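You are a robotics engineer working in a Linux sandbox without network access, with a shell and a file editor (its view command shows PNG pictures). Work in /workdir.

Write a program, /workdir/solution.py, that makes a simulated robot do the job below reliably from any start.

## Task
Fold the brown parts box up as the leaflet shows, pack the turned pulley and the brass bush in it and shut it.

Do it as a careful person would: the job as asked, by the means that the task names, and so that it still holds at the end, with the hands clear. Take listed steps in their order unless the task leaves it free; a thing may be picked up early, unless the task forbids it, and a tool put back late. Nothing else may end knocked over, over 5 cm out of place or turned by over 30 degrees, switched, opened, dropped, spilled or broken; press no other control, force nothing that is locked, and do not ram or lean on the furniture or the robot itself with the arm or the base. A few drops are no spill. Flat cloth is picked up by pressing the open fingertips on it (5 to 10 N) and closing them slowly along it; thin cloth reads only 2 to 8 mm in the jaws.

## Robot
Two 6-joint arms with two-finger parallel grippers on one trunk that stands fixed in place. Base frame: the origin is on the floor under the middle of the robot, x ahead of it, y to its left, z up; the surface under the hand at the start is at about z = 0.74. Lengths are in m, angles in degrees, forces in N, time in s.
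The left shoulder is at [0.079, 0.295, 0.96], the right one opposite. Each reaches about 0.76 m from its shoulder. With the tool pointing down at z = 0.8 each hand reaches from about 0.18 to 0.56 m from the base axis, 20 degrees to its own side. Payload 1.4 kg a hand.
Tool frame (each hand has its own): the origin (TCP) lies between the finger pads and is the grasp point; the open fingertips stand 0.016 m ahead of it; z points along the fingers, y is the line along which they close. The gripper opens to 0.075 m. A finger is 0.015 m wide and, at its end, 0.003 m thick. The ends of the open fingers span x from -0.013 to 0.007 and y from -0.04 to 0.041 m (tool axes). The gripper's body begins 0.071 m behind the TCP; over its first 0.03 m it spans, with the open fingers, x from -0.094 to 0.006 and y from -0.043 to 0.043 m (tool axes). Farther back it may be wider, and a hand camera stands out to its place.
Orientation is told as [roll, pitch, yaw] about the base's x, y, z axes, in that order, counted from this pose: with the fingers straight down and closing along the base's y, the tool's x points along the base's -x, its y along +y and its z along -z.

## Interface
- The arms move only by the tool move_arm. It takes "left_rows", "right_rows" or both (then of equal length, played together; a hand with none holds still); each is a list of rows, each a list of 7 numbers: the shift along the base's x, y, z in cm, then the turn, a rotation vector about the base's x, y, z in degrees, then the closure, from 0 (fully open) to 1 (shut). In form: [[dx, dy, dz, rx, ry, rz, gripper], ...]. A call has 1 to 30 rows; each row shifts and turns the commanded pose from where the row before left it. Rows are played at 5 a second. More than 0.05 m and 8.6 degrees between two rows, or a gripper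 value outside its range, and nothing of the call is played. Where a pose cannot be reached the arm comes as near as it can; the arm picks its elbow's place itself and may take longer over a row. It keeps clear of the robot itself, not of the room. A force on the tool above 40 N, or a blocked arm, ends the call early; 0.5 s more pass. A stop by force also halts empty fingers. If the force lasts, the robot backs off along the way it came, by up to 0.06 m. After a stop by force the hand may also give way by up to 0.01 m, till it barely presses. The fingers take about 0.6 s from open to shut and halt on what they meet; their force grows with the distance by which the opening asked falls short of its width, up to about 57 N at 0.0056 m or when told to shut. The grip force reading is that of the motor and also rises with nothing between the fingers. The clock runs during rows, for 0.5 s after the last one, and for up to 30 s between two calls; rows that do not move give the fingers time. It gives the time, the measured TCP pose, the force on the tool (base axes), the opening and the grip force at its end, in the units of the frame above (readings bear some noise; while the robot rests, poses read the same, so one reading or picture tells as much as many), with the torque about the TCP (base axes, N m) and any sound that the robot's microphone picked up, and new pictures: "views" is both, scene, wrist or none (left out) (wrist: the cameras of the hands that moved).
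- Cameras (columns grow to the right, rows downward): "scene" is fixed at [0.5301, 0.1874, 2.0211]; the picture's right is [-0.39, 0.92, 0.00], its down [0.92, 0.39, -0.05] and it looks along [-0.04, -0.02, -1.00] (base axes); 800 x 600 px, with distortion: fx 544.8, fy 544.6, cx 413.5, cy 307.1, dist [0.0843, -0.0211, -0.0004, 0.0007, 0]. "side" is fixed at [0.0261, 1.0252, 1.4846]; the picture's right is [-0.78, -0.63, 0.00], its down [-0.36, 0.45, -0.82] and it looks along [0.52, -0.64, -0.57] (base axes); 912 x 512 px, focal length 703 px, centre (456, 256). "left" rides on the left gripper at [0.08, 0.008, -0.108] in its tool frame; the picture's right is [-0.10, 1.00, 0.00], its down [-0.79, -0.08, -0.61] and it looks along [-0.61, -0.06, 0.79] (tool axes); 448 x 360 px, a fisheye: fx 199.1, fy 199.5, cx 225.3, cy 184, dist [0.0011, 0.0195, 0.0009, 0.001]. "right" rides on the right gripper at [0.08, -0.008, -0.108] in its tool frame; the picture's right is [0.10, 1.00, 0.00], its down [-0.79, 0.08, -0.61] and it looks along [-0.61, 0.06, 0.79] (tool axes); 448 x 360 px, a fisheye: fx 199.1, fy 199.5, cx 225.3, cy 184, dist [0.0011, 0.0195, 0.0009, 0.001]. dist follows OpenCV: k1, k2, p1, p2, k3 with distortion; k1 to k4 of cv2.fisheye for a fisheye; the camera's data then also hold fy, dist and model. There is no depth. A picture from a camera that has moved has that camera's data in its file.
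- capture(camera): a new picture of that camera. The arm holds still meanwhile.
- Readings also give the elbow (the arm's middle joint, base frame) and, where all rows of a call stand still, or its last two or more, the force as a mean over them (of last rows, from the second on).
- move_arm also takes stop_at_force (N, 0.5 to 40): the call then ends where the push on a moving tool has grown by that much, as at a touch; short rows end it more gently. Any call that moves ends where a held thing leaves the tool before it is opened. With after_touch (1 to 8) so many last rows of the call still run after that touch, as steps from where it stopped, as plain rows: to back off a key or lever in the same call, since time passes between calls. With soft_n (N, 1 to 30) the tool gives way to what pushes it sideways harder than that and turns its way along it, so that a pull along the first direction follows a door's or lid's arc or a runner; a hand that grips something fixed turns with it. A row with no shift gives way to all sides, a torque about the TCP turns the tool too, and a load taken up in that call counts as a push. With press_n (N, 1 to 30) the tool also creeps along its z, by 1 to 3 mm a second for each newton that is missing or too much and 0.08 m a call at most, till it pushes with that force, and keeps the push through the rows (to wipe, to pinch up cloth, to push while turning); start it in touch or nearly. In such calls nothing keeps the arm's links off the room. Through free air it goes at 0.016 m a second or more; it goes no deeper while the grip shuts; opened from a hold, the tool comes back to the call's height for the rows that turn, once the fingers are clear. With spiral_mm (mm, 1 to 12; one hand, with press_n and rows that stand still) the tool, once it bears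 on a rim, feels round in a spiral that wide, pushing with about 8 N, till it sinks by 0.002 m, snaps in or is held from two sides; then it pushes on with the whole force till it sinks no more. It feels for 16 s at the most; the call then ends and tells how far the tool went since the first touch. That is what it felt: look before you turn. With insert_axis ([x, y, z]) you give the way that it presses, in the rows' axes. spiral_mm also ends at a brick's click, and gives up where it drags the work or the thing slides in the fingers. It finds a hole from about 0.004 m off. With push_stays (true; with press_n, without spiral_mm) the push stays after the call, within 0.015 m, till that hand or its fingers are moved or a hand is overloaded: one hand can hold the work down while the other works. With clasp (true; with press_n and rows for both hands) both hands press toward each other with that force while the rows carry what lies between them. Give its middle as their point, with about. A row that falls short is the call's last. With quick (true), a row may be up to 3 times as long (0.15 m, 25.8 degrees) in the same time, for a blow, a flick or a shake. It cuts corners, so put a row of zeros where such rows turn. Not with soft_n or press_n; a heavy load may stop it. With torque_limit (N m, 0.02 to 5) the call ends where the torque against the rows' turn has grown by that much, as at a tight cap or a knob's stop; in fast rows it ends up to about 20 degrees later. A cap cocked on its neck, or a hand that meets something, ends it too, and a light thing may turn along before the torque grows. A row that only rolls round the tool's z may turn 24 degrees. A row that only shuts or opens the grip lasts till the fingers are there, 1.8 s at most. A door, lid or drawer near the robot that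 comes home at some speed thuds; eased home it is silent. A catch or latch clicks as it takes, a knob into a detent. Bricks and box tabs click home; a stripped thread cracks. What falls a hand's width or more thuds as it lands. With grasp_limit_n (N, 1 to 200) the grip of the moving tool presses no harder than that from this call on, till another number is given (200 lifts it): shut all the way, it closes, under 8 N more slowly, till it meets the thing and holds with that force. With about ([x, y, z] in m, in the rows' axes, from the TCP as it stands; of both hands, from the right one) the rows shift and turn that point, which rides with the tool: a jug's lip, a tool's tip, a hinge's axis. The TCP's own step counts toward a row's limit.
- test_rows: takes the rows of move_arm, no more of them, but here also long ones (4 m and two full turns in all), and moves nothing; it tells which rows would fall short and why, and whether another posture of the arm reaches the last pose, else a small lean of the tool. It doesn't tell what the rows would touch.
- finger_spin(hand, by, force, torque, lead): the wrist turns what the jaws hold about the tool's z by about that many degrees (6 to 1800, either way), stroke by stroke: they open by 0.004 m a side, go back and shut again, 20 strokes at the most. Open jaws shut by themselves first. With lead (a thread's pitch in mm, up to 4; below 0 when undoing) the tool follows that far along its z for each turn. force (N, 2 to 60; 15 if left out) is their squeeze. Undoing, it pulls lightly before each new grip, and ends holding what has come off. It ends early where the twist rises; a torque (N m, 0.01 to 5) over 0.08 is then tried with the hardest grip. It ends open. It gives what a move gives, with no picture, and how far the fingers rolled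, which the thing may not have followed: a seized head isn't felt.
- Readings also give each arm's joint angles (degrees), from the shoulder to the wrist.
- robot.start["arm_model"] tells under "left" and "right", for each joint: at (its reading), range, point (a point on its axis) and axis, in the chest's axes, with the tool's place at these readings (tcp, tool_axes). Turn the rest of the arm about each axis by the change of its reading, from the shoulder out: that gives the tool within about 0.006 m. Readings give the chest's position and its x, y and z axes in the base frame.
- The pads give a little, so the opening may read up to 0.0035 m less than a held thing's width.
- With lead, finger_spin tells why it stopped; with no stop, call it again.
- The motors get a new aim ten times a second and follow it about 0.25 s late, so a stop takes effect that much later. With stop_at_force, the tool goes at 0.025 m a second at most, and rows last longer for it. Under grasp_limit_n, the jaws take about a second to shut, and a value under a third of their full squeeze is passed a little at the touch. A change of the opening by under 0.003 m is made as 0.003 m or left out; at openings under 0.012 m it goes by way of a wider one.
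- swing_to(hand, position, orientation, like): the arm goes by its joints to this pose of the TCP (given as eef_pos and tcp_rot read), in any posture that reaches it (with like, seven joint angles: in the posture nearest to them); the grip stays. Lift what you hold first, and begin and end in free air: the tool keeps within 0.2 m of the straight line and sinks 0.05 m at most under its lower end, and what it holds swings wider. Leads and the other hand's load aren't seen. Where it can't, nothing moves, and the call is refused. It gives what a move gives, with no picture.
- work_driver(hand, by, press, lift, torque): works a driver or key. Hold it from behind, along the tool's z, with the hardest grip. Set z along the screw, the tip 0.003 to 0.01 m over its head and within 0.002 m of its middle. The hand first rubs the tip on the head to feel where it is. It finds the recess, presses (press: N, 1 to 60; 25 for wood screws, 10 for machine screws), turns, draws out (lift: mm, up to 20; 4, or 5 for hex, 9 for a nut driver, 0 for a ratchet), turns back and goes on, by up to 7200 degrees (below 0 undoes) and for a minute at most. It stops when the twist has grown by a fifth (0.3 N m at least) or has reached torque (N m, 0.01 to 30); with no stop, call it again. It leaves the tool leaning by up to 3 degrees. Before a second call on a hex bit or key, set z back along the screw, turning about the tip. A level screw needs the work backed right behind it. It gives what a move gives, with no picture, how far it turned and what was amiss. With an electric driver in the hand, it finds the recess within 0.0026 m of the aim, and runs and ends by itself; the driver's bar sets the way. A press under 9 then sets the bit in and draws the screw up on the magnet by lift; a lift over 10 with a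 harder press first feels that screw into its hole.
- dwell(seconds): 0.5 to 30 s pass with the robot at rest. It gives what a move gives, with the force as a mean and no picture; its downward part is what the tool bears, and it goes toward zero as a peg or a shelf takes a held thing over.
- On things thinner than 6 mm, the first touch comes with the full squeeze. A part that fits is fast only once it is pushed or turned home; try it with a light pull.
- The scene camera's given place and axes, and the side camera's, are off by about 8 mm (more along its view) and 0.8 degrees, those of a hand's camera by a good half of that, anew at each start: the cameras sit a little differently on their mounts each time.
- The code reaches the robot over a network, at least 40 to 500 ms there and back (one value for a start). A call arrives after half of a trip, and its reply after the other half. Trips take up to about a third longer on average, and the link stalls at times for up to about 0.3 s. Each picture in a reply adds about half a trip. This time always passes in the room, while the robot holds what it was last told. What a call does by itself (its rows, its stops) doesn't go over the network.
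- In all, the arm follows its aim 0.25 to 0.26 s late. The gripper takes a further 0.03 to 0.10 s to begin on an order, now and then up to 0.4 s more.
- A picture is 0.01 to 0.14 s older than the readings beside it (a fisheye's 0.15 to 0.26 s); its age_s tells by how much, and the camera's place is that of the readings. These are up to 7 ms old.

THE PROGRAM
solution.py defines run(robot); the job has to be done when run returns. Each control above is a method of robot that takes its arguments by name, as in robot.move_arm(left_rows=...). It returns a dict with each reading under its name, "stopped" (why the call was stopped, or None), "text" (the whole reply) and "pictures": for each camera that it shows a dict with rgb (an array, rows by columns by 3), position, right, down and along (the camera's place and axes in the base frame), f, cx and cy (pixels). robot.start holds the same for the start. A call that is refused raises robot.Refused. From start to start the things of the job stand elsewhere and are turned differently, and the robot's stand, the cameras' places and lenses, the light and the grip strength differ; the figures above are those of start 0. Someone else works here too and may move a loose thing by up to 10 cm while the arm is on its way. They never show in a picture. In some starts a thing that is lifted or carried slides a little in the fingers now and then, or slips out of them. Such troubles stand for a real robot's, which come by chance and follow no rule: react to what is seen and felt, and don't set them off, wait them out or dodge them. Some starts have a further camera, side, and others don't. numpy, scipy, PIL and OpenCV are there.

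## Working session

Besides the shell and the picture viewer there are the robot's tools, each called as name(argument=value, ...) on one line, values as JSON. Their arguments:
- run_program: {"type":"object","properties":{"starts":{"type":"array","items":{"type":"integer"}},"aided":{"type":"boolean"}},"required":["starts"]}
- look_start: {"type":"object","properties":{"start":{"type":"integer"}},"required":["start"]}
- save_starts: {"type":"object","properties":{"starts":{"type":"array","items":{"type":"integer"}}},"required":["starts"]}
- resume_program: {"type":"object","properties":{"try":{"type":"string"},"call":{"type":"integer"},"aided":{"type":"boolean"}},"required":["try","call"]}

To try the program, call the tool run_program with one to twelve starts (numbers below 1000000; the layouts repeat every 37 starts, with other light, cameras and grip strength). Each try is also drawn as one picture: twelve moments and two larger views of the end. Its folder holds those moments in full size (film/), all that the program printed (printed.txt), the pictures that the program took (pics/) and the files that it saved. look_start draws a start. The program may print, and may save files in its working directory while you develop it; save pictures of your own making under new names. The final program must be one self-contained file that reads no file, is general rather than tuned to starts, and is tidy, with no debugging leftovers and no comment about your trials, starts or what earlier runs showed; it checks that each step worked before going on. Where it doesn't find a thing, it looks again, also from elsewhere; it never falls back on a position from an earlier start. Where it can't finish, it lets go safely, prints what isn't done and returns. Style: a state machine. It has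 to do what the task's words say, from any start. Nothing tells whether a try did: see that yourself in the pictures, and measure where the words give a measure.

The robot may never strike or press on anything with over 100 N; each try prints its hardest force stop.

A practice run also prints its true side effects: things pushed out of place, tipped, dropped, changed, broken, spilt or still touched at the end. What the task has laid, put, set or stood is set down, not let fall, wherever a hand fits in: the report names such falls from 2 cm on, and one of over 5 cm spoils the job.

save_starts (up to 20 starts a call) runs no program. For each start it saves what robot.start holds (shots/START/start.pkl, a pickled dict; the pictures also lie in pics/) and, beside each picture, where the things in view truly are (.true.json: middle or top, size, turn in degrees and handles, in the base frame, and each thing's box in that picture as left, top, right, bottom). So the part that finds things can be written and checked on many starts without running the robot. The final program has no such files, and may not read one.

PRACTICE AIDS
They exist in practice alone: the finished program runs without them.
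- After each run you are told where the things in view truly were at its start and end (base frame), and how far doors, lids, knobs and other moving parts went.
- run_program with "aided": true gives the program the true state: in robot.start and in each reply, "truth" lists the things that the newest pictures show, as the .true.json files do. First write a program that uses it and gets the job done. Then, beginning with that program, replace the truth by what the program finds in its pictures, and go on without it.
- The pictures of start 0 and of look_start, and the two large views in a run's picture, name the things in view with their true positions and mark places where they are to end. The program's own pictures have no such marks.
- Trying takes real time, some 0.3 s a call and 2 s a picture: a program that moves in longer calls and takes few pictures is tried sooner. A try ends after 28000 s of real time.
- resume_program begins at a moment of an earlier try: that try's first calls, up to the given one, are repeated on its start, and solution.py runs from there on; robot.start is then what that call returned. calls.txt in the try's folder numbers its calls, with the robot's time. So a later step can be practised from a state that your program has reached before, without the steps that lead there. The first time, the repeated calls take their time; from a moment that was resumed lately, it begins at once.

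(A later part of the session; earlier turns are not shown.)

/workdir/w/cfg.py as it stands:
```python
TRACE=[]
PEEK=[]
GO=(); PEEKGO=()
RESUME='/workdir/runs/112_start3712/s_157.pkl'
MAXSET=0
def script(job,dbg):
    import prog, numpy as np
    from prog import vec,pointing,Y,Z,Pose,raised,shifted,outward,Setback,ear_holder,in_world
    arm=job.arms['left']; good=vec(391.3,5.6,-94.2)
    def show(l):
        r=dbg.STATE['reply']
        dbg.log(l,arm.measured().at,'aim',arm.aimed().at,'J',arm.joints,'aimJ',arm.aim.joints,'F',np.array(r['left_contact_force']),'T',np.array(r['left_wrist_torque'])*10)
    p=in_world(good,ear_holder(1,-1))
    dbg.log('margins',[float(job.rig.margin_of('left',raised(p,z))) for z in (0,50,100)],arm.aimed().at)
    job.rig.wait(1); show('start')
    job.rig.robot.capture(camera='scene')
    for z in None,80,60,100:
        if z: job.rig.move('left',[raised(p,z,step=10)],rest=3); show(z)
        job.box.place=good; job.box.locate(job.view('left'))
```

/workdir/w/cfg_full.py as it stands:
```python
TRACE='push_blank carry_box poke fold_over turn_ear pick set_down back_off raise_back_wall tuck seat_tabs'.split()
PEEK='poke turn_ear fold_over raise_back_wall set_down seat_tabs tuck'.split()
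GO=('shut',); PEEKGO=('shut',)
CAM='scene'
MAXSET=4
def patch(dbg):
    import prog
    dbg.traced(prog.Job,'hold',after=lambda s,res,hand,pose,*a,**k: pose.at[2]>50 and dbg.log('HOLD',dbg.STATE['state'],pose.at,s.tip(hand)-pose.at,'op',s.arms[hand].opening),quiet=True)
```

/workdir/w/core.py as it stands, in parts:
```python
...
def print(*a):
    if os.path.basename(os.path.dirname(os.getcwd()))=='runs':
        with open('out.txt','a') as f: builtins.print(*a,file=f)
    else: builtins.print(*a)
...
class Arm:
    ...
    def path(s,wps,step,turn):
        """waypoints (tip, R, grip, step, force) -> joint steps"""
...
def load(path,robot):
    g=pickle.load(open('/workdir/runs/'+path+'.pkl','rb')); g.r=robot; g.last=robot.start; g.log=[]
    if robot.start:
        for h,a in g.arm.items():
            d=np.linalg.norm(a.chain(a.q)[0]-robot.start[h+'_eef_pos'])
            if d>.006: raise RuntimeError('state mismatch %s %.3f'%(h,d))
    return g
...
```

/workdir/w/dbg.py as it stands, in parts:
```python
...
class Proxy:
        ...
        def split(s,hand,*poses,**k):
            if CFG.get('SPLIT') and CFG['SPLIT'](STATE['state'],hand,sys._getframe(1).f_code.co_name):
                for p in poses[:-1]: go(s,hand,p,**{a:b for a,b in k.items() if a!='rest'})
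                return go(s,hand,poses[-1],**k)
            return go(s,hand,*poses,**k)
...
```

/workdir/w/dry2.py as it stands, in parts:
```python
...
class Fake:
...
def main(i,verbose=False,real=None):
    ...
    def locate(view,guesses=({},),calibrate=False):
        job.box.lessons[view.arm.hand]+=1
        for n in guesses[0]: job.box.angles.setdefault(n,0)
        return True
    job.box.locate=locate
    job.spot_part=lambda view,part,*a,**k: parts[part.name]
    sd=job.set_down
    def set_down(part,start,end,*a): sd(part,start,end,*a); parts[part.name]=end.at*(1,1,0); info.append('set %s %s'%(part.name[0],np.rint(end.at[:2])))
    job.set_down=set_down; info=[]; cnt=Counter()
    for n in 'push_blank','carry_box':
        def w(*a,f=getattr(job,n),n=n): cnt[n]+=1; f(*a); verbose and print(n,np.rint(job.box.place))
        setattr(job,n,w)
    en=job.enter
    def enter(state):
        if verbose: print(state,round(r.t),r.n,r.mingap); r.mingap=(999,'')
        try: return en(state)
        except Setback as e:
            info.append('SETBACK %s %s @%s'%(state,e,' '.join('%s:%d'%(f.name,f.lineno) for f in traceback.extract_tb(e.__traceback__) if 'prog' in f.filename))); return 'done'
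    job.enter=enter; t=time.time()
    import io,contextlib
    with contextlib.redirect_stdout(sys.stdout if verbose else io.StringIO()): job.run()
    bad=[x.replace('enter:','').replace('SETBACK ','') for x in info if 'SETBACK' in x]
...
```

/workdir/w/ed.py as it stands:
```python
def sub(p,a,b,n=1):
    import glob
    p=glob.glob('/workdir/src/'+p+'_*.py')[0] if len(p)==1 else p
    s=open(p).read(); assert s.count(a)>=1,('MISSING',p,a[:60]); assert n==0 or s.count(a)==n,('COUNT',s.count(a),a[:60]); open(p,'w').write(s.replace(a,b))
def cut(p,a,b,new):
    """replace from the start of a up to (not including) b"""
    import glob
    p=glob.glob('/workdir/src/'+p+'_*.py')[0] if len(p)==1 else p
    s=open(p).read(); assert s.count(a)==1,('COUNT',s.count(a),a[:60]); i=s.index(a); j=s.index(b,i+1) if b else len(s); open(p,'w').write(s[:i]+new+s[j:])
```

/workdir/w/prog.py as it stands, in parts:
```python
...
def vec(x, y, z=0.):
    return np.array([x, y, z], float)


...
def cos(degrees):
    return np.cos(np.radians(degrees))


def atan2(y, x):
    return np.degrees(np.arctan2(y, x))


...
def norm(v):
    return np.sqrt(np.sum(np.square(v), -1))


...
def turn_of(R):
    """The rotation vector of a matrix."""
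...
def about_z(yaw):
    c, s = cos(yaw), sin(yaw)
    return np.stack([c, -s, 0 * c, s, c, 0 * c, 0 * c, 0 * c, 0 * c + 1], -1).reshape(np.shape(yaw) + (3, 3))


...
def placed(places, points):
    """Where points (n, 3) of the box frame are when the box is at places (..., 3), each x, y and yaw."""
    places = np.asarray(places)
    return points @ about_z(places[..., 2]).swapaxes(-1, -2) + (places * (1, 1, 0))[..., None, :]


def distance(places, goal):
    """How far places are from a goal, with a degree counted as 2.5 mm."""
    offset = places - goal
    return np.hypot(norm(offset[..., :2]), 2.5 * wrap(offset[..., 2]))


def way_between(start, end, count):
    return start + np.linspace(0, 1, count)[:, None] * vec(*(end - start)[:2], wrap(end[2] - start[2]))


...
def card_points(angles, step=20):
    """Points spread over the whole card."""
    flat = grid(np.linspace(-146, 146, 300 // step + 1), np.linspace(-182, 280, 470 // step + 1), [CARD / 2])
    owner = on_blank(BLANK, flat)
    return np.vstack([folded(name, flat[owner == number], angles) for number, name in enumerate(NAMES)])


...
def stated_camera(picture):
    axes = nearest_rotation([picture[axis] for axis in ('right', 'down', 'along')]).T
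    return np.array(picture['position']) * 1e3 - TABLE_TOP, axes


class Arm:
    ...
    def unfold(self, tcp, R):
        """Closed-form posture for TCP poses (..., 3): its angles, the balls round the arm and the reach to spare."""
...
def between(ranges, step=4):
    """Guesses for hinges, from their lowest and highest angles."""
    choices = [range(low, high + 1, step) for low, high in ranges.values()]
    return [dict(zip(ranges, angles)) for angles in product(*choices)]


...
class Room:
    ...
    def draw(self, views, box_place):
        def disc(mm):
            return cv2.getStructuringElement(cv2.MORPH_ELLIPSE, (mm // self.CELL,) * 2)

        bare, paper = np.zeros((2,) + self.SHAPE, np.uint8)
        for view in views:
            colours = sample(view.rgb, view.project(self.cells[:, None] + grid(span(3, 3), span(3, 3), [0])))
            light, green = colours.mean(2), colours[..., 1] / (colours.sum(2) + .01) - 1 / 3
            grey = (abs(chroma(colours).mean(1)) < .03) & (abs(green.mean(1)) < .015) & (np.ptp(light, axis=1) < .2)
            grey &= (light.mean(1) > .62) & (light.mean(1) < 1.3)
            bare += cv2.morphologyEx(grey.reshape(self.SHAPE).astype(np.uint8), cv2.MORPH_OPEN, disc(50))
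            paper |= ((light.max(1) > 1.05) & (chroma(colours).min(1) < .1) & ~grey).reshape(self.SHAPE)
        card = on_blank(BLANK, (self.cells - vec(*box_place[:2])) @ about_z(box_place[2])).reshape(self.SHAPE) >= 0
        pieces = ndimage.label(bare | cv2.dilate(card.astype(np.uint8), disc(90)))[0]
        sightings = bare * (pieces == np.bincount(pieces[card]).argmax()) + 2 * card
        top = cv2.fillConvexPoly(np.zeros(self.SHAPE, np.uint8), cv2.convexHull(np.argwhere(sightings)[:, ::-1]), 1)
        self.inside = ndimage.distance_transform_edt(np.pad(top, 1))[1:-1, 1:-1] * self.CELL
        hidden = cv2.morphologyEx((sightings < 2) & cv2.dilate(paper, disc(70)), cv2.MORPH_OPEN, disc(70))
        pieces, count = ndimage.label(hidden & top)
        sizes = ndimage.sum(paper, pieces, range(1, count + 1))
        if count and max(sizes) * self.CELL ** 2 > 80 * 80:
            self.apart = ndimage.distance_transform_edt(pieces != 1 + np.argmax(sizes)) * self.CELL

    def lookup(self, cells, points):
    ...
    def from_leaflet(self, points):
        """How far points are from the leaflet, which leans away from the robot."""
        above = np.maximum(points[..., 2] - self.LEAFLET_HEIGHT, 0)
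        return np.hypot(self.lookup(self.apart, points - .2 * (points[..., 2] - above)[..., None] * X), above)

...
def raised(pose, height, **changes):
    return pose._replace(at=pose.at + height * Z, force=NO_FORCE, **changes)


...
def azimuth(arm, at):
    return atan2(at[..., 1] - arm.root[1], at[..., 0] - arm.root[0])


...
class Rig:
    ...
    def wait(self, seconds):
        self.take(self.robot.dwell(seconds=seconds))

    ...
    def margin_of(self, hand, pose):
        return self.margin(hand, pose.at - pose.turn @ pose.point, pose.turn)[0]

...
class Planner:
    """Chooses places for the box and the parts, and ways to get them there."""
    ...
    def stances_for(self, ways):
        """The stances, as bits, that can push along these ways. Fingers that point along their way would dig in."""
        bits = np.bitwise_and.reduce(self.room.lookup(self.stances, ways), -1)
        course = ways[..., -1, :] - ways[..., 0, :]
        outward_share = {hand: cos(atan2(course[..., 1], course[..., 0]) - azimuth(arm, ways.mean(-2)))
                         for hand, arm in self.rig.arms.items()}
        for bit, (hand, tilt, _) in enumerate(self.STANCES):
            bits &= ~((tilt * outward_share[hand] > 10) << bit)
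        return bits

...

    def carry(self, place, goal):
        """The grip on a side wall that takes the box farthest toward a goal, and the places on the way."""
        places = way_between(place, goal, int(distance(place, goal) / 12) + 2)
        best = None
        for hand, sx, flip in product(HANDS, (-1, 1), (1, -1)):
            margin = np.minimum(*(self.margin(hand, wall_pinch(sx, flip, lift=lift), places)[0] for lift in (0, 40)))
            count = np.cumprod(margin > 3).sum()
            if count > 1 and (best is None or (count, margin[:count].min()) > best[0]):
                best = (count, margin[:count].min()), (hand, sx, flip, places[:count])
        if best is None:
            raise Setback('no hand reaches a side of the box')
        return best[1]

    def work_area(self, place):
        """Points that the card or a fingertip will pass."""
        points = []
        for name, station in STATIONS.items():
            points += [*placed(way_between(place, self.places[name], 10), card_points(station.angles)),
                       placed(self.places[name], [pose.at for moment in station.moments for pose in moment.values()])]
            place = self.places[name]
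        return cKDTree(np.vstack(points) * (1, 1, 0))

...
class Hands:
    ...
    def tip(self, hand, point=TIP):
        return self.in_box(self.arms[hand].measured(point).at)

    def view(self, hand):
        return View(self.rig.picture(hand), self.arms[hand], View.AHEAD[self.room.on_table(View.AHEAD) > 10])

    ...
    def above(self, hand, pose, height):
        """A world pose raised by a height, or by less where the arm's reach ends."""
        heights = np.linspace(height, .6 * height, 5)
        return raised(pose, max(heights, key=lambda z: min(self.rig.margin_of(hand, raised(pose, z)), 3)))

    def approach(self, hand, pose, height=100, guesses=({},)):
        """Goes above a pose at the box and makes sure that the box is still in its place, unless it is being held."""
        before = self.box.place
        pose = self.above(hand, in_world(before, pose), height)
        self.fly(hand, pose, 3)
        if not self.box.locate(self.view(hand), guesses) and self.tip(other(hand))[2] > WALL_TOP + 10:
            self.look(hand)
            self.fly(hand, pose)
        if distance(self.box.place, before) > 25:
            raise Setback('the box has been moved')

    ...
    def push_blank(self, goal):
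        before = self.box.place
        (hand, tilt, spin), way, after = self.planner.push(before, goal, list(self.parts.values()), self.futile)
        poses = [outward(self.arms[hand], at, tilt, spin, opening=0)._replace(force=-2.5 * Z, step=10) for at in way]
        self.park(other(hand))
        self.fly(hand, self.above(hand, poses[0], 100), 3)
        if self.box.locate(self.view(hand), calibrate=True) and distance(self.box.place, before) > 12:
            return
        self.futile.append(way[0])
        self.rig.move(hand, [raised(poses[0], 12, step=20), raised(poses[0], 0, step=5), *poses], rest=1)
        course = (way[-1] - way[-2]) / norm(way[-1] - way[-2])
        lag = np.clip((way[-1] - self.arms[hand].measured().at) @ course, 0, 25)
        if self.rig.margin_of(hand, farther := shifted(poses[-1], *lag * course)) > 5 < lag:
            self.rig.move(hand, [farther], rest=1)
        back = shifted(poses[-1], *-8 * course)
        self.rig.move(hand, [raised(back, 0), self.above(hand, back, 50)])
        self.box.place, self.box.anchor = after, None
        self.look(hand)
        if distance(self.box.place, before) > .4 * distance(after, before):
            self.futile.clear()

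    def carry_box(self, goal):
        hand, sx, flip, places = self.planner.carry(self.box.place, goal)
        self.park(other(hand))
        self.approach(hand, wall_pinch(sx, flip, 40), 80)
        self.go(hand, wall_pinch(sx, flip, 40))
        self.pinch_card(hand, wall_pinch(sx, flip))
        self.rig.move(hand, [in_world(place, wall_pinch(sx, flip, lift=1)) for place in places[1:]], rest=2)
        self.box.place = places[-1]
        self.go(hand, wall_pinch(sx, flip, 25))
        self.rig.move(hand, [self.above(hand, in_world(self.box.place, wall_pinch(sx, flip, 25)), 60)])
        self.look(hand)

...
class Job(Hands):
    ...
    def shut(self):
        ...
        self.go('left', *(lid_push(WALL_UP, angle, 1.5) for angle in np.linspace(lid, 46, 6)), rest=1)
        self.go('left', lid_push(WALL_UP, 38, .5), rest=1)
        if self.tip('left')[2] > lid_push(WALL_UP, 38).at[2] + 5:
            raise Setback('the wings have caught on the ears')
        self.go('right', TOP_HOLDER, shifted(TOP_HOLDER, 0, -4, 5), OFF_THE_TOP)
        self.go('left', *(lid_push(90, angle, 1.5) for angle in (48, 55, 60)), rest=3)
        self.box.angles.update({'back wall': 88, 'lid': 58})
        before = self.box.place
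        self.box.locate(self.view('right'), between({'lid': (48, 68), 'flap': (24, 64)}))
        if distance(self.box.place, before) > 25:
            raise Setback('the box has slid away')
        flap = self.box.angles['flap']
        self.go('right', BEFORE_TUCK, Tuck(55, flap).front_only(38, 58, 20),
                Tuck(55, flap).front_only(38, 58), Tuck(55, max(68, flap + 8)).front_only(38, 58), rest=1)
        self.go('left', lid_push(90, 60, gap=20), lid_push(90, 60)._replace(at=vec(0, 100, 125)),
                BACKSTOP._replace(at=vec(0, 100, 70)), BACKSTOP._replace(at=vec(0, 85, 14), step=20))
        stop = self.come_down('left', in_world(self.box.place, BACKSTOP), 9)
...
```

View /tmp/m.png

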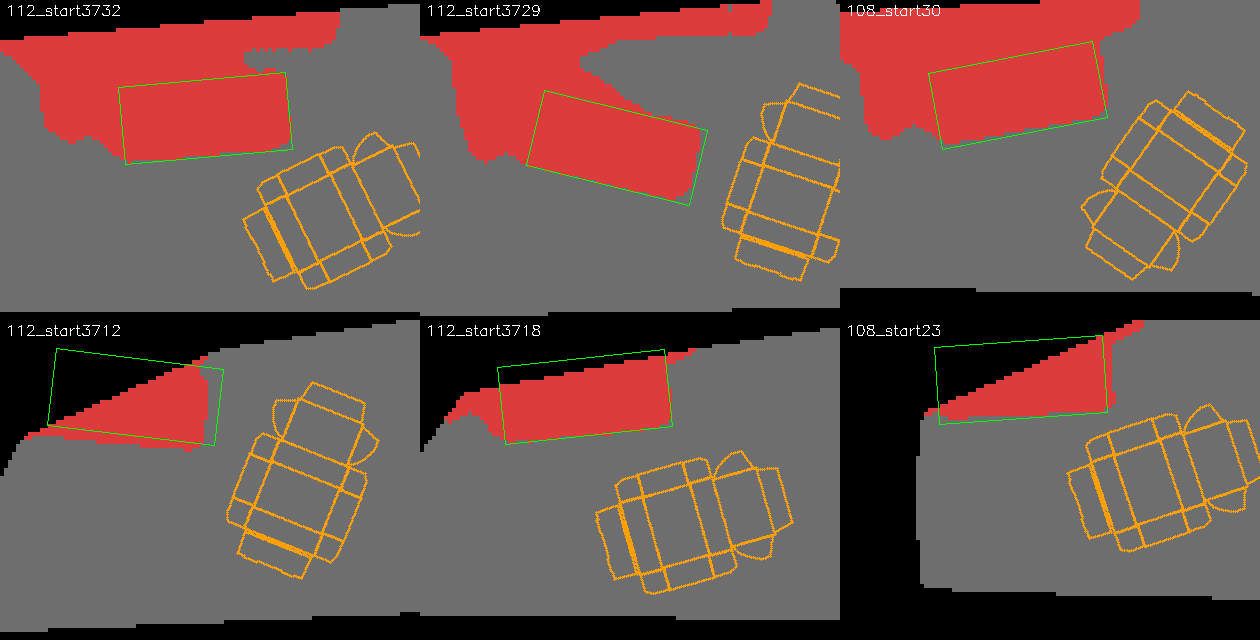

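```bash
cd /workdir; sed -n 1,75p src/c_view.py; grep -n "wall_pinch" -A8 src/f_poses.py | head -30; cat w/dbg.py | head -120
```

```text
# ---------------------------------------------------------------- pictures

class View:
    """A picture, balanced so that the table top is grey of brightness 1, and where it was taken from."""

    BROWN, DARK = .125, .55
    AHEAD = grid(np.arange(200, 720, 8), np.arange(-380, 560, 8), [0])

    def __init__(self, picture, arm=None, table=AHEAD):
        self.lens, self.arm = picture, copy(arm)
        self.fisheye = picture.get('model') == 'fisheye'
        self.camera = stated_camera(picture)
        self.refresh()
        self.rgb = picture['rgb'].astype(np.float32)
        self.rgb /= self.white(table, arm.table_colours if arm else [])
        self.light = self.rgb.mean(2)
        self.chroma = chroma(self.rgb)
        self.brown = (self.chroma > self.BROWN) & (self.light > .2)
        self.votes = np.where(self.brown, 1, np.where(self.light > self.DARK, -1, 0)).astype(np.float32)

    def refresh(self):
        """Takes a hand camera's pose from its arm's latest calibration."""
        if self.arm:
            self.camera = self.arm.camera(self.arm.joints, self.arm.backlash)
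        return self

    def white(self, table, earlier):
        """The table's colour in this picture, or in the camera's earlier ones where little of it shows."""
        earlier.append(self.table_colour(table))
        usual = np.median(earlier, 0)
        change = np.log(earlier[-1] / usual)
        return earlier[-1] if len(earlier) < 3 or (np.ptp(change) < .07 and abs(change.mean()) < .3) else usual

    def table_colour(self, table):
        pixels = self.project(table)
        colours = sample(self.rgb, pixels)
        beyond_fingers = pixels[:, 1] < self.lens['cy'] - 25 if self.fisheye else True
        lit = colours.mean(1) > 25
        colours = colours[lit & beyond_fingers if np.sum(lit & beyond_fingers) > 200 else lit]
        if len(colours) < 30:
            return np.full(3, 110, np.float32)
        colours = colours[chroma(colours) < np.percentile(chroma(colours), 15) + .05]
        level = np.log(colours.mean(1))
        steps = np.linspace(*np.percentile(level, [30, 95]), 20)
        usual = steps[np.argmax((abs(level - steps[:, None]) < .15).sum(1))]
        return np.median(colours[abs(level - usual) < .15], 0)

    def project(self, points, camera=None):
        position, R = camera or self.camera
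        x, y, z = np.moveaxis((points - position) @ R, -1, 0)
        k = self.lens.get('dist')
        if self.fisheye:
            r = np.hypot(x, y) + 1e-9
            angle = np.arctan2(r, z)
            a2 = angle * angle
            scale = angle * (1 + a2 * (k[0] + a2 * (k[1] + a2 * (k[2] + a2 * k[3])))) / r
            u, v = x * scale, y * scale
        else:
            u, v = x / np.maximum(z, 1), y / np.maximum(z, 1)
            if k is not None:
                r2 = np.minimum(u * u + v * v, 1.5)
                scale = 1 + r2 * (k[0] + r2 * (k[1] + r2 * k[4]))
                u, v = (u * scale + 2 * k[2] * u * v + k[3] * (r2 + 2 * u * u),
                        v * scale + 2 * k[3] * u * v + k[2] * (r2 + 2 * v * v))
        f = self.lens['f']
        return np.clip(np.stack([f * u + self.lens['cx'], self.lens.get('fy', f) * v + self.lens['cy']], -1), -3e3, 3e3)


def chroma(rgb):
    return (rgb[..., 0] - rgb[..., 2]) / (rgb.sum(-1) + .05)


def sample(image, pixels):
    """What an image holds at these pixels; 0 outside it."""
    flat = pixels.reshape(-1, 2).astype(np.float32)
38:def wall_pinch(sx, flip, opening=0, lift=0):
39-    name = SIDE_NAME[sx] + ' side'
40-    return pinch(name, (sx * (128 + lift), 0), -sx * X, {name: 90}, flip, opening)
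41-
42-
43-def flap_pinch(back_wall, flap, opening, out=0, lid=0):
44-    angles = {'back wall': back_wall, 'lid': lid, 'flap': min(flap, 120 - back_wall - lid)}
45-    along = vec(sin(8), -cos(8))
46-    return pinch('flap', (vec(22, 263) - out * along)[:2], along, angles, -1, opening, 12)
"""dev harness: logs, truth comparison, checkpoints"""
import sys,os,pickle,time,shutil,json,traceback,functools
import numpy as np, cv2
import prog
from prog import *
CFG={}
exec(open('/workdir/w/cfg.py').read(),CFG)
OUT=None; STATE=dict(calls=0,time=0.,truth={},depth=0,job=None,nview=0)
SHORT={'left side':'ls','right side':'rs','left front ear':'lfe','right front ear':'rfe','left back ear':'lbe','right back ear':'rbe','front wall':'fw','wall top':'wt','inner wall':'iw','back wall':'bw','lid':'l','flap':'fl','left wing':'lw','right wing':'rw'}
TRUE={'flap':'lid flap','left wing':'left lid wing','right wing':'right lid wing'}
def log(*a):
    OUT.write('%4d %6.1f '%(STATE['calls'],STATE['time'])+' '*STATE['depth']+' '.join(fmt(x) for x in a)+'\n'); OUT.flush()
def fmt(x):
    if isinstance(x,np.ndarray): return '['+' '.join('%.1f'%v for v in x.ravel()[:9])+']'
    if isinstance(x,(float,np.floating)): return '%.1f'%x
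    if isinstance(x,Fold): return x.name
    if isinstance(x,Part): return x.name
    if isinstance(x,Pose): return fmt(x.at)
    if isinstance(x,dict): return ' '.join('%s%.0f'%(SHORT.get(k,k),v) for k,v in x.items() if abs(v)>1.5)
    if isinstance(x,list) and len(x)>3: return '[..%d]'%len(x)
    if isinstance(x,(tuple,list)): return '('+','.join(fmt(v) for v in x)+')'
    return str(x)
def true_place(T):
    b=T.get('brown parts box')
    if not b: return None
    c=np.array(b['centre'][:2]); y=np.radians(b['yaw'])
    P=[T['brown parts box '+n]['centre'][:2] for n in ('lid','inner wall','back wall','wall top','front wall','lid flap') if 'brown parts box '+n in T]+[c]
    P=np.array(P); yaw=b['yaw']
    if len(P)>2:
        u,s,v=np.linalg.svd(P-P.mean(0)); Y_=v[0]
        if Y_@np.array([-np.sin(y),np.cos(y)])<0: Y_=-Y_
        y2=np.degrees(np.arctan2(-Y_[0],Y_[1]))
        if abs(wrap(y2-yaw))<.7: yaw=y2
    return np.r_[c*1e3,yaw]
def true_angles(T):
    return {n:T['brown parts box '+TRUE.get(n,n)]['now'] for n in SHORT if 'brown parts box '+TRUE.get(n,n) in T}
def true_parts(T):
    return {k:np.array(T[n]['centre'])*1e3-TABLE_TOP for k,n in (('pulley','turned pulley'),('bush','brass bush')) if n in T}
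class Proxy:
    def __init__(s,r): s.r=r; s.start=r.start; s.Refused=r.Refused; s.aided='truth' in r.start
    def __getattr__(s,name):
        def call(**k):
            STATE['calls']+=1
            try: rep=getattr(s.r,name)(**k)
            except s.r.Refused as e:
                log('REFUSED',name,e); raise
            STATE['time']=rep.get('time',STATE['time']); STATE['reply']=rep
            if name=='capture' and 'truth' in rep: STATE['truth']={t['name']:t for t in rep['truth']}
            if rep.get('stopped'): log('STOPPED',rep['stopped'])
            for line in rep['text'].splitlines():
                if line.startswith('heard') or 'out of reach' in line: log('TEXT',line[:200])
            return rep
        return call
def peek(label='',cam='scene'):
    job=STATE['job']; r=job.rig.robot
    if not r.aided and cam=='scene' : return
    if cam=='side' and CFG.get('NOSIDE'): cam='scene'
    r.capture(camera=cam); T=STATE['truth']
    if T:
        now=dict(true_angles(T)); old=STATE.setdefault('shown',{}); new={k:v for k,v in now.items() if abs(v-old.get(k,0))>=1}; old.update(new)
        tp=true_place(T); tilt=T.get('brown parts box',{}).get('tilt'); moved=tp is not None and distance(tp,STATE.get('shownplace',tp+9))>1.4
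        if moved: STATE['shownplace']=tp
        log('TRUE',label,tp if moved else '','tilt%d'%tilt if tilt else '',' '.join('%s%.0f'%(SHORT[k],v) for k,v in new.items()),*[k[0]+fmt(v) for k,v in true_parts(T).items() if STATE['state'] in('pack','clear')])
def traced(cls,name,after=None,quiet=False):
    f=getattr(cls,name)
    @functools.wraps(f)
    def g(self,*a,**k):
        if not quiet: log(name,*a)
        STATE['depth']+=1
        try:
            res=f(self,*a,**k)
            if after: after(self,res,*a,**k)
            return res
        finally: STATE['depth']-=1
    setattr(cls,name,g)
def save_view(view,**extra):
    STATE['nview']+=1
    lens={k:v for k,v in view.lens.items() if k!='rgb'}
    pickle.dump(dict(lens=lens,png=cv2.imencode('.png',view.lens['rgb'][...,::-1])[1],arm=view.arm,table=[t.astype(np.int16) for t in view.table],truth=getattr(view,'truth',None),**extra),open('v%03d.pkl'%STATE['nview'],'wb'))
    return 'v%d'%STATE['nview']
def checkpoint():
    s,state=STATE['job'],STATE['state']
    robot,s.rig.robot=s.rig.robot,None; views,s.views=s.views,(s.views if state in('survey','calibrate','clear') else [])
    pickle.dump((s,state,STATE['calls']),open('s_%d.pkl'%(STATE['calls']),'wb')); s.rig.robot,s.views=robot,views
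def install():
    vi=View.__init__
    def view_init(s,*a,**k): vi(s,*a,**k); s.truth=STATE['truth']; s.table=a[2:]
    View.__init__=view_init
    fe=prog.fit_edges
    def fit(*a,**k): STATE['fit']=fe(*a,**k); return STATE['fit']
    prog.fit_edges=fit
    lo=Tracker.locate
    def locate(s,view,guesses=({},),calibrate=False):
        before=s.place; n=save_view(view,place=s.place,angles=dict(s.angles),guesses=guesses,calibrate=calibrate,spread=s.spread.copy(),kind='box'); t=time.process_time(); les=sum(s.lessons.values())
        ok=lo(s,view,guesses,calibrate); f=STATE['fit']; T=view.truth; tp=true_place(T) if T else None
        d=lambda a,b: vec(*(a-b)[:2],wrap(a[2]-b[2]))
        log('locate',n,view.arm.hand[0],'OK' if ok else 'FAIL','L'*(sum(s.lessons.values())-les),'m%d c%.2f s%.2f'%(f.matched,f.conflict,f.spill),s.place,'mv',d(s.place,before),*(('err',d(s.place,tp)) if tp is not None else ()),
            *(('|',{k:s.angles.get(k,0) for k in guesses[0]}) if guesses[0] else ()),*(('| T',{k:true_angles(T).get(k,999) for k in guesses[0]}) if T and guesses[0] else ()))
        if STATE['state'] not in('survey','calibrate','clear'): checkpoint()
        return ok
    Tracker.locate=locate
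    sp=Hands.spot_part
    fp=prog.find_part
    def find_part_(*a,**k): STATE['part']=fp(*a,**k); return STATE['part']
    prog.find_part=find_part_
    def spot_part(s,view,part,*a,**k):
        at=sp(s,view,part,*a,**k); n=save_view(view,kind='part',part=part.name,args=a); tp=true_parts(view.truth or {}).get(part.name); best,cl=STATE['part'][:2]
        log('spot',n,part,'OK' if at is not None else 'none','%.2f'%cl,best[:2],*(('err',(best-tp)[:2]) if tp is not None else ()))
        return at
    Hands.spot_part=spot_part
    for name in CFG.get('TRACE',()):
        if hasattr(Job,name): traced(Job,name,after=(lambda s,res,*a,n=name,**k: peek(n)) if name in CFG.get('PEEK',()) else None)
    if CFG.get('GO'):
        def after(s,res,hand,*poses,**k):
            if STATE.get('state') in CFG['GO']:
                p=poses[-1]; r=STATE['reply']
                log('go',hand[0],p.at,'miss',s.tip(hand,p.point)-p.at,*(('rot',turn_of(about_z(-s.box.place[2])@s.arms[hand].measured().turn@p.turn.T)) if CFG.get('ROT') else ()),'op',s.arms[hand].opening,'/%.0f'%r[hand+'_finger_force'],'F',np.array(r[hand+'_contact_force'])@about_z(s.box.place[2]))
                if STATE.get('state') in CFG.get('PEEKGO',()): peek(cam=CFG.get('CAM','scene'))
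        traced(Job,'go',after=after,quiet=True)
        go=Job.go
```

```bash
cd /workdir; cat > /tmp/p.py <<'E'
import sys,pickle,glob; sys.path.insert(0,'/workdir/w')
import dbg,prog
from prog import *
rows=[]
for d in sorted(glob.glob('runs/112_*')):
    L={l.split()[3]:l for l in open(d+'/out.txt') if ' locate ' in l}
    for p in sorted(glob.glob(d+'/v*.pkl')):
        v=pickle.load(open(p,'rb'))
        if v['kind']!='box' or v['arm'] is None: continue
        a=v['arm']; eye,ax=stated_camera(v['lens']); pos,R=a.reading
        mv=norm(eye-(pos+R@a.mount[0])); tr=norm(turn_of(ax.T@(R@a.mount[1])))
        spare=a.unfold(pos,R)[2]
        rows.append((mv,tr,spare,d[-4:],p[-8:-4],L.get('v%d'%int(p[-7:-4]),'')))
mv=np.array([r[0] for r in rows]); print(len(rows),np.percentile(mv,[50,75,90,95,99,100]).round(2))
for r in sorted(rows,key=lambda r:-r[0])[:14]: print('%.1f %.2f sp%.0f'%r[:3],*r[3:5],' '.join(r[5].split()[4:])[:110])
print()
for r in sorted(rows,key=lambda r:r[2])[:14]: print('%.1f %.2f sp%.0f'%r[:3],*r[3:5],' '.join(r[5].split()[4:])[:110])
E
python3 /tmp/p.py
```

```text
1035 [0.52 0.8  1.18 1.48 1.83 2.32]
2.3 0.07 sp165 3732 v058 r OK m103 c0.01 s0.00 [389.4 4.3 -90.0] mv [1.1 0.8 -0.3] err [2.4 2.3 -0.2]
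2.3 0.08 sp156 3718 v056 r OK m102 c0.01 s0.00 [405.7 -2.4 -93.8] mv [-0.5 0.0 -0.1] err [-6.3 -1.4 -0.4]
2.2 0.05 sp56 3718 v045 r OK L m179 c0.00 s0.00 [404.2 -3.8 -93.9] mv [-0.3 -0.3 -0.1] err [-7.8 -1.8 -0.4]
2.2 0.10 sp210 3718 v069 r OK m200 c0.01 s0.00 [388.4 -1.0 -90.4] mv [-1.0 1.6 0.2] err [-7.6 0.0 -0.1] | lbe85 | T lbe88
2.1 0.05 sp143 3718 v046 r OK L m145 c0.01 s0.00 [404.5 -3.6 -93.8] mv [0.3 0.2 0.0] err [-7.5 -1.6 -0.4]
2.0 0.10 sp211 3718 v067 r OK m201 c0.01 s0.00 [388.5 -1.4 -90.5] mv [1.4 -0.4 0.2] err [-7.5 -0.4 -0.3] | lbe-12 | T lbe-12
2.0 0.29 sp171 3712 v051 r OK m103 c0.01 s0.00 [385.0 2.4 -89.9] mv [1.0 1.5 0.2] err [-1.0 15.4 2.4]
1.9 0.06 sp8 3718 v064 r OK m221 c0.01 s0.00 [406.8 -2.0 -93.6] mv [0.1 0.6 0.1] err [-6.2 -1.0 -0.3] | lfe81 | T lfe83
1.9 0.10 sp177 3706 v049 r OK m111 c0.01 s0.00 [390.5 -8.7 -94.6] mv [0.6 1.2 0.2] err [-3.5 -1.7 -0.4]
1.9 0.08 sp77 3706 v038 r OK L m172 c0.00 s0.01 [389.2 -9.8 -94.6] mv [-0.4 -0.0 -0.1] err [-4.8 -1.8 -0.3]
1.8 0.22 sp167 3700 v049 r OK m74 c0.01 s0.00 [385.0 7.4 -94.6] mv [-2.7 -1.2 -0.4] err [5.0 2.4 0.4]
1.8 0.10 sp171 3726 v056 r OK m69 c0.01 s0.00 [391.9 1.0 -90.5] mv [2.1 -1.1 -1.0] err [3.9 -7.0 -1.1]
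1.8 0.21 sp145 3709 v040 r OK L m144 c0.01 s0.00 [378.0 15.4 -91.3] mv [0.1 0.1 0.0] err [4.0 -2.6 -0.1]
1.8 0.23 sp163 3709 v050 r OK m117 c0.01 s0.00 [379.0 16.4 -91.2] mv [0.1 0.1 0.1] err [5.0 -1.6 0.1]

0.5 0.07 sp0 3735 v060 l OK m191 c0.01 s0.02 [385.4 -16.6 -92.2] mv [-0.8 -2.6 0.0] err [-6.6 -6.6 -0.7] | rfe80 | T rfe83
0.2 0.09 sp0 3735 v057 l OK m202 c0.02 s0.02 [386.4 -15.5 -92.0] mv [1.2 0.6 0.2] err [-6.6 -5.5 -0.4] | rfe-9 | T rfe-10
0.9 0.29 sp1 3715 v055 l OK m185 c0.01 s0.02 [389.2 0.3 -95.0] mv [0.9 -3.2 0.0] err [1.2 2.3 1.4] | rfe80 | T rfe83
0.5 0.16 sp1 3718 v054 l OK m179 c0.02 s0.02 [409.4 -5.3 -93.6] mv [3.4 -1.4 0.0] err [-2.6 -4.3 -0.2] | rfe-12 | T rfe999
1.5 0.07 sp2 3729 v026 r OK L m104 c0.01 s0.00 [392.6 -49.7 -110.2] mv [6.4 -0.2 -0.2] err [21.6 7.3 1.1]
0.7 0.15 sp3 3718 v057 l OK m183 c0.02 s0.02 [408.1 -3.7 -93.7] mv [2.3 -1.3 0.1] err [-3.9 -2.7 -0.1] | rfe79 | T rfe83
0.5 0.08 sp3 3729 v054 l OK m204 c0.02 s0.02 [389.9 -19.9 -89.9] mv [1.9 1.6 0.4] err [15.9 7.1 1.4] | rfe-16 | T rfe-17
0.8 0.22 sp5 3715 v052 l OK m189 c0.02 s0.02 [387.2 1.4 -94.9] mv [0.7 -0.1 0.1] err [-0.8 4.4 1.2] | rfe-17 | T rfe-19
0.7 0.20 sp5 3712 v046 l OK m61 c0.01 s0.05 [410.4 -4.5 -93.3] mv [19.1 -10.1 0.8] err [17.4 3.5 3.3] | rfe-24 | T rfe-17
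0.8 0.14 sp5 3729 v057 l OK m188 c0.02 s0.02 [387.8 -22.4 -90.3] mv [0.1 -2.3 -0.1] err [14.8 4.6 1.0] | rfe78 | T rfe82
0.7 0.27 sp6 3700 v047 l OK m141 c0.01 s0.02 [388.2 7.1 -94.0] mv [1.9 0.8 0.2] err [8.2 2.1 1.0] | rfe-24 | T rfe-16
0.5 0.07 sp7 3735 v069 l OK m104 c0.01 s0.00 [384.9 -14.1 -92.4] mv [0.5 -0.9 -0.3] err [-9.1 -5.1 -0.8]
0.2 0.02 sp7 3729 v081 l OK m83 c0.01 s0.00 [269.2 -64.4 -98.1] mv [4.1 2.3 0.4] err [17.2 3.6 1.5]
0.8 0.24 sp7 3700 v050 l OK m140 c0.01 s0.00 [386.6 7.6 -94.7] mv [1.6 0.2 -0.1] err [7.6 1.6 0.9] | rfe80 | T rfe83
```

```bash
cd /workdir; cp -r src /tmp/src_112; cp w/cfg_full.py w/cfg.py; cat > /tmp/p.py <<'E'
import sys; sys.path.insert(0,'/workdir/w')
from ed import *
sub('d',"""        hidden = cv2.morphologyEx((sightings < 2) & cv2.dilate(paper, disc(70)), cv2.MORPH_OPEN, disc(70))
        pieces, count = ndimage.label(hidden & top)
""","""        hidden = (sightings < 2) & cv2.dilate(paper, disc(70))
        pieces, count = ndimage.label(cv2.morphologyEx(hidden, cv2.MORPH_OPEN, disc(70)) & top)
""")
sub('d',"""            self.apart = ndimage.distance_transform_edt(pieces != 1 + np.argmax(sizes)) * self.CELL
""","""            leaflet = cv2.dilate(np.uint8(pieces == 1 + np.argmax(sizes)), disc(50)) & hidden
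            self.apart = ndimage.distance_transform_edt(leaflet == 0) * self.CELL
""")
sub('g',"""        course = ways[..., -1, :] - ways[..., 0, :]
        outward_share = {hand: cos(atan2(course[..., 1], course[..., 0]) - azimuth(arm, ways.mean(-2)))
                         for hand, arm in self.rig.arms.items()}
        for bit, (hand, tilt, _) in enumerate(self.STANCES):
            bits &= ~((tilt * outward_share[hand] > 10) << bit)
""","""        course = np.diff(ways, axis=-2)
        outward_share = {hand: cos(atan2(course[..., 1], course[..., 0]) - azimuth(arm, ways[..., 1:, :]))
                         for hand, arm in self.rig.arms.items()}
        for bit, (hand, tilt, _) in enumerate(self.STANCES):
            bits &= ~(((tilt * outward_share[hand]).max(-1) > 9) << bit)
""")
sub('g','''    def carry(self, place, goal):
        """The grip on a side wall that takes the box farthest toward a goal, and the places on the way."""
        places = way_between(place, goal, int(distance(place, goal) / 12) + 2)
''','''    def route(self, place, goal, angles):
        """Places on the way to a goal, bent to the right as far as the card needs to clear the leaflet."""
        count = int(distance(place, goal) / 12) + 2
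        bulge = np.minimum(1, 2 - abs(np.linspace(-2, 2, count)))[:, None] * -Y
        routes = way_between(place, goal, count) + np.multiply.outer((0, 25, 50, 75, 100), bulge)
        gaps = self.room.from_leaflet(placed(routes, card_points(angles))).min(-1)
        return routes[np.argmax(np.minimum(gaps.min(1), min(45, *gaps[0, [0, -1]])))]

    def carry(self, place, goal, angles):
        """The grip on a side wall that takes the box farthest toward a goal, and the places on the way."""
        places = self.route(place, goal, angles)
''')
sub('g',"""            points += [*placed(way_between(place, self.places[name], 10), card_points(station.angles)),
""","""            points += [*placed(self.route(place, self.places[name], station.angles), card_points(station.angles)),
""")
sub('h',"self.planner.carry(self.box.place, goal)","self.planner.carry(self.box.place, goal, self.box.angles)")
sub('h',"[raised(poses[0], 12, step=20), raised(poses[0], 0, step=5), *poses]","[raised(poses[0], 25, step=15), raised(poses[0], 0, step=5), *poses]")
sub('h',"min(self.rig.margin_of(hand, raised(pose, z)), 3)))","min(self.rig.margin_of(hand, raised(pose, z)), 8)))")
sub('h','''    def approach(self, hand, pose, height=100, guesses=({},)):''','''    def glance(self, hand, guesses):
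        """Finds the box from where a hand is. A picture that surprises gives way to a second one."""
        place, angles = self.box.place, dict(self.box.angles)
        if self.box.locate(self.view(hand), guesses) and distance(self.box.place, place) < 12:
            return True
        self.box.place, self.box.angles = place, angles
        self.rig.wait(1)
        return self.box.locate(self.view(hand), guesses)

    def approach(self, hand, pose, height=100, guesses=({},)):''')
sub('h',"if not self.box.locate(self.view(hand), guesses) and self.tip(other","if not self.glance(hand, guesses) and self.tip(other")
sub('j',"self.box.locate(self.view('right'), between({'lid': (48, 68), 'flap': (24, 64)}))","self.glance('right', between({'lid': (48, 68), 'flap': (24, 64)}))")
sub('w/dry2.py',"""    en=job.enter
""","""    import json; LF=json.load(open('/workdir/w/leaflets.json')).get(str(i)); worst=[999,None]
    pc=Planner.carry
    def carry(s,place,goal,angles):
        res=pc(s,place,goal,angles)
        if LF:
            P=abs((placed(res[3],card_points(angles,10))-vec(*LF[:2]))@about_z(LF[2]))[...,:2]-(210,96.5)
            g=(norm(np.maximum(P,0))+np.minimum(P.max(-1),0)).min()
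            if g<worst[0]: worst[:]=round(g),np.rint(goal)
        return res
    Planner.carry=carry
    en=job.enter
""")
sub('w/dry2.py',"""    bad=[x""","""    Planner.carry=pc
    if worst[0]<40: print(i,'LEAFLET',*worst,'carries',cnt['carry_box'],flush=True)
    bad=[x""")
E
python3 /tmp/p.py && ./build && time (python3 w/dry2.py 112_3732 112_3712 108_23 > /tmp/d1 2>&1 & python3 w/dry2.py 112_3729 108_30 112_3718 > /tmp/d2 2>&1; wait; cat /tmp/d1 /tmp/d2 | cut -c1-250)
```

```text
32 LEAFLET 27 [265. -20. -70.] carries 4
32 LOW r body turn_ear:1616 ears:1862 -4; r body turn_ear:1619 ears:1862 -4; r body turn_ear:1614 ears:1862 -10; r body turn_ear:1622 ears:1862 -5;
12 [ 450.  152. -112.] 1 3 t1238 (5, ['turn_ear:1616', 'ears:1862'])
23 LOW l body turn_ear:1616 ears:1862 -3; l body turn_ear:1619 ears:1862 -3;
23 [ 487.  123. -162.] 2 4 t1316 (7, ['poke:1555', 'front_wall:1885'])
29 LEAFLET 8 [360. -80.   0.] carries 4
30 LOW r body pick:1693 put_aside:1718 -3; r body pick:1694 put_aside:1718 -3; r body pick:1695 put_aside:1718 -3; r body turn_ear:1616 ears:1862 -4; r body turn_ear:1619 ears:1862 -4;
30 [466.  58.  55.] 5 3 t1370 (5, ['poke:1555', 'front_wall:1885'])
18 LOW r body turn_ear:1616 ears:1862 -4; r body turn_ear:1619 ears:1862 -4; l body lift_lid:1991 raise_back_wall:2001 -4; l body lift_lid:1993 raise_back_wall:2001 -4;
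real	1m0.718s
user	1m47.399s
sys	0m6.011s
```

```bash
cd /workdir; time w/dryall 40
```

```text
1 LOW l body turn_ear:1616 ears:1862 -4; l body turn_ear:1619 ears:1862 -4;
2 LOW l body turn_ear:1616 ears:1862 -3; l body turn_ear:1619 ears:1862 -3;
5 LOW l body turn_ear:1616 ears:1862 -4; l body turn_ear:1619 ears:1862 -4;
9 LOW r body turn_ear:1616 ears:1862 -4; r body turn_ear:1619 ears:1862 -4;
11 LOW l body turn_ear:1616 ears:1862 -4; l body turn_ear:1619 ears:1862 -4;
13 LOW r body turn_ear:1616 ears:1862 -3; r body turn_ear:1619 ears:1862 -3;
14 LOW r body turn_ear:1616 ears:1862 -4; r body turn_ear:1619 ears:1862 -4;
19 LOW l body turn_ear:1616 ears:1862 -4; l body turn_ear:1619 ears:1862 -4;
26 LOW r body turn_ear:1616 ears:1862 -4; r body turn_ear:1619 ears:1862 -4;
28 LOW r body turn_ear:1616 ears:1862 -4; r body turn_ear:1619 ears:1862 -4;
29 LEAFLET 8 [360. -80. 0.] carries 4
29 LOW l leaflet turn_ear:1614 ears:1862 -12; l body turn_ear:1616 ears:1862 -3; l body turn_ear:1619 ears:1862 -3; r body set_down:1710 pack:2038 -5;
31 LOW l body turn_ear:1616 ears:1862 -4; l body turn_ear:1619 ears:1862 -4;
32 LEAFLET -3 [385. 0. -90.] carries 6
32 LOW r body turn_ear:1616 ears:1862 -3; r body turn_ear:1619 ears:1862 -3;
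35 LOW r body turn_ear:1616 ears:1862 -4; r body turn_ear:1619 ears:1862 -4;
real	5m30.348s
user	9m51.234s
sys	0m27.244s
```

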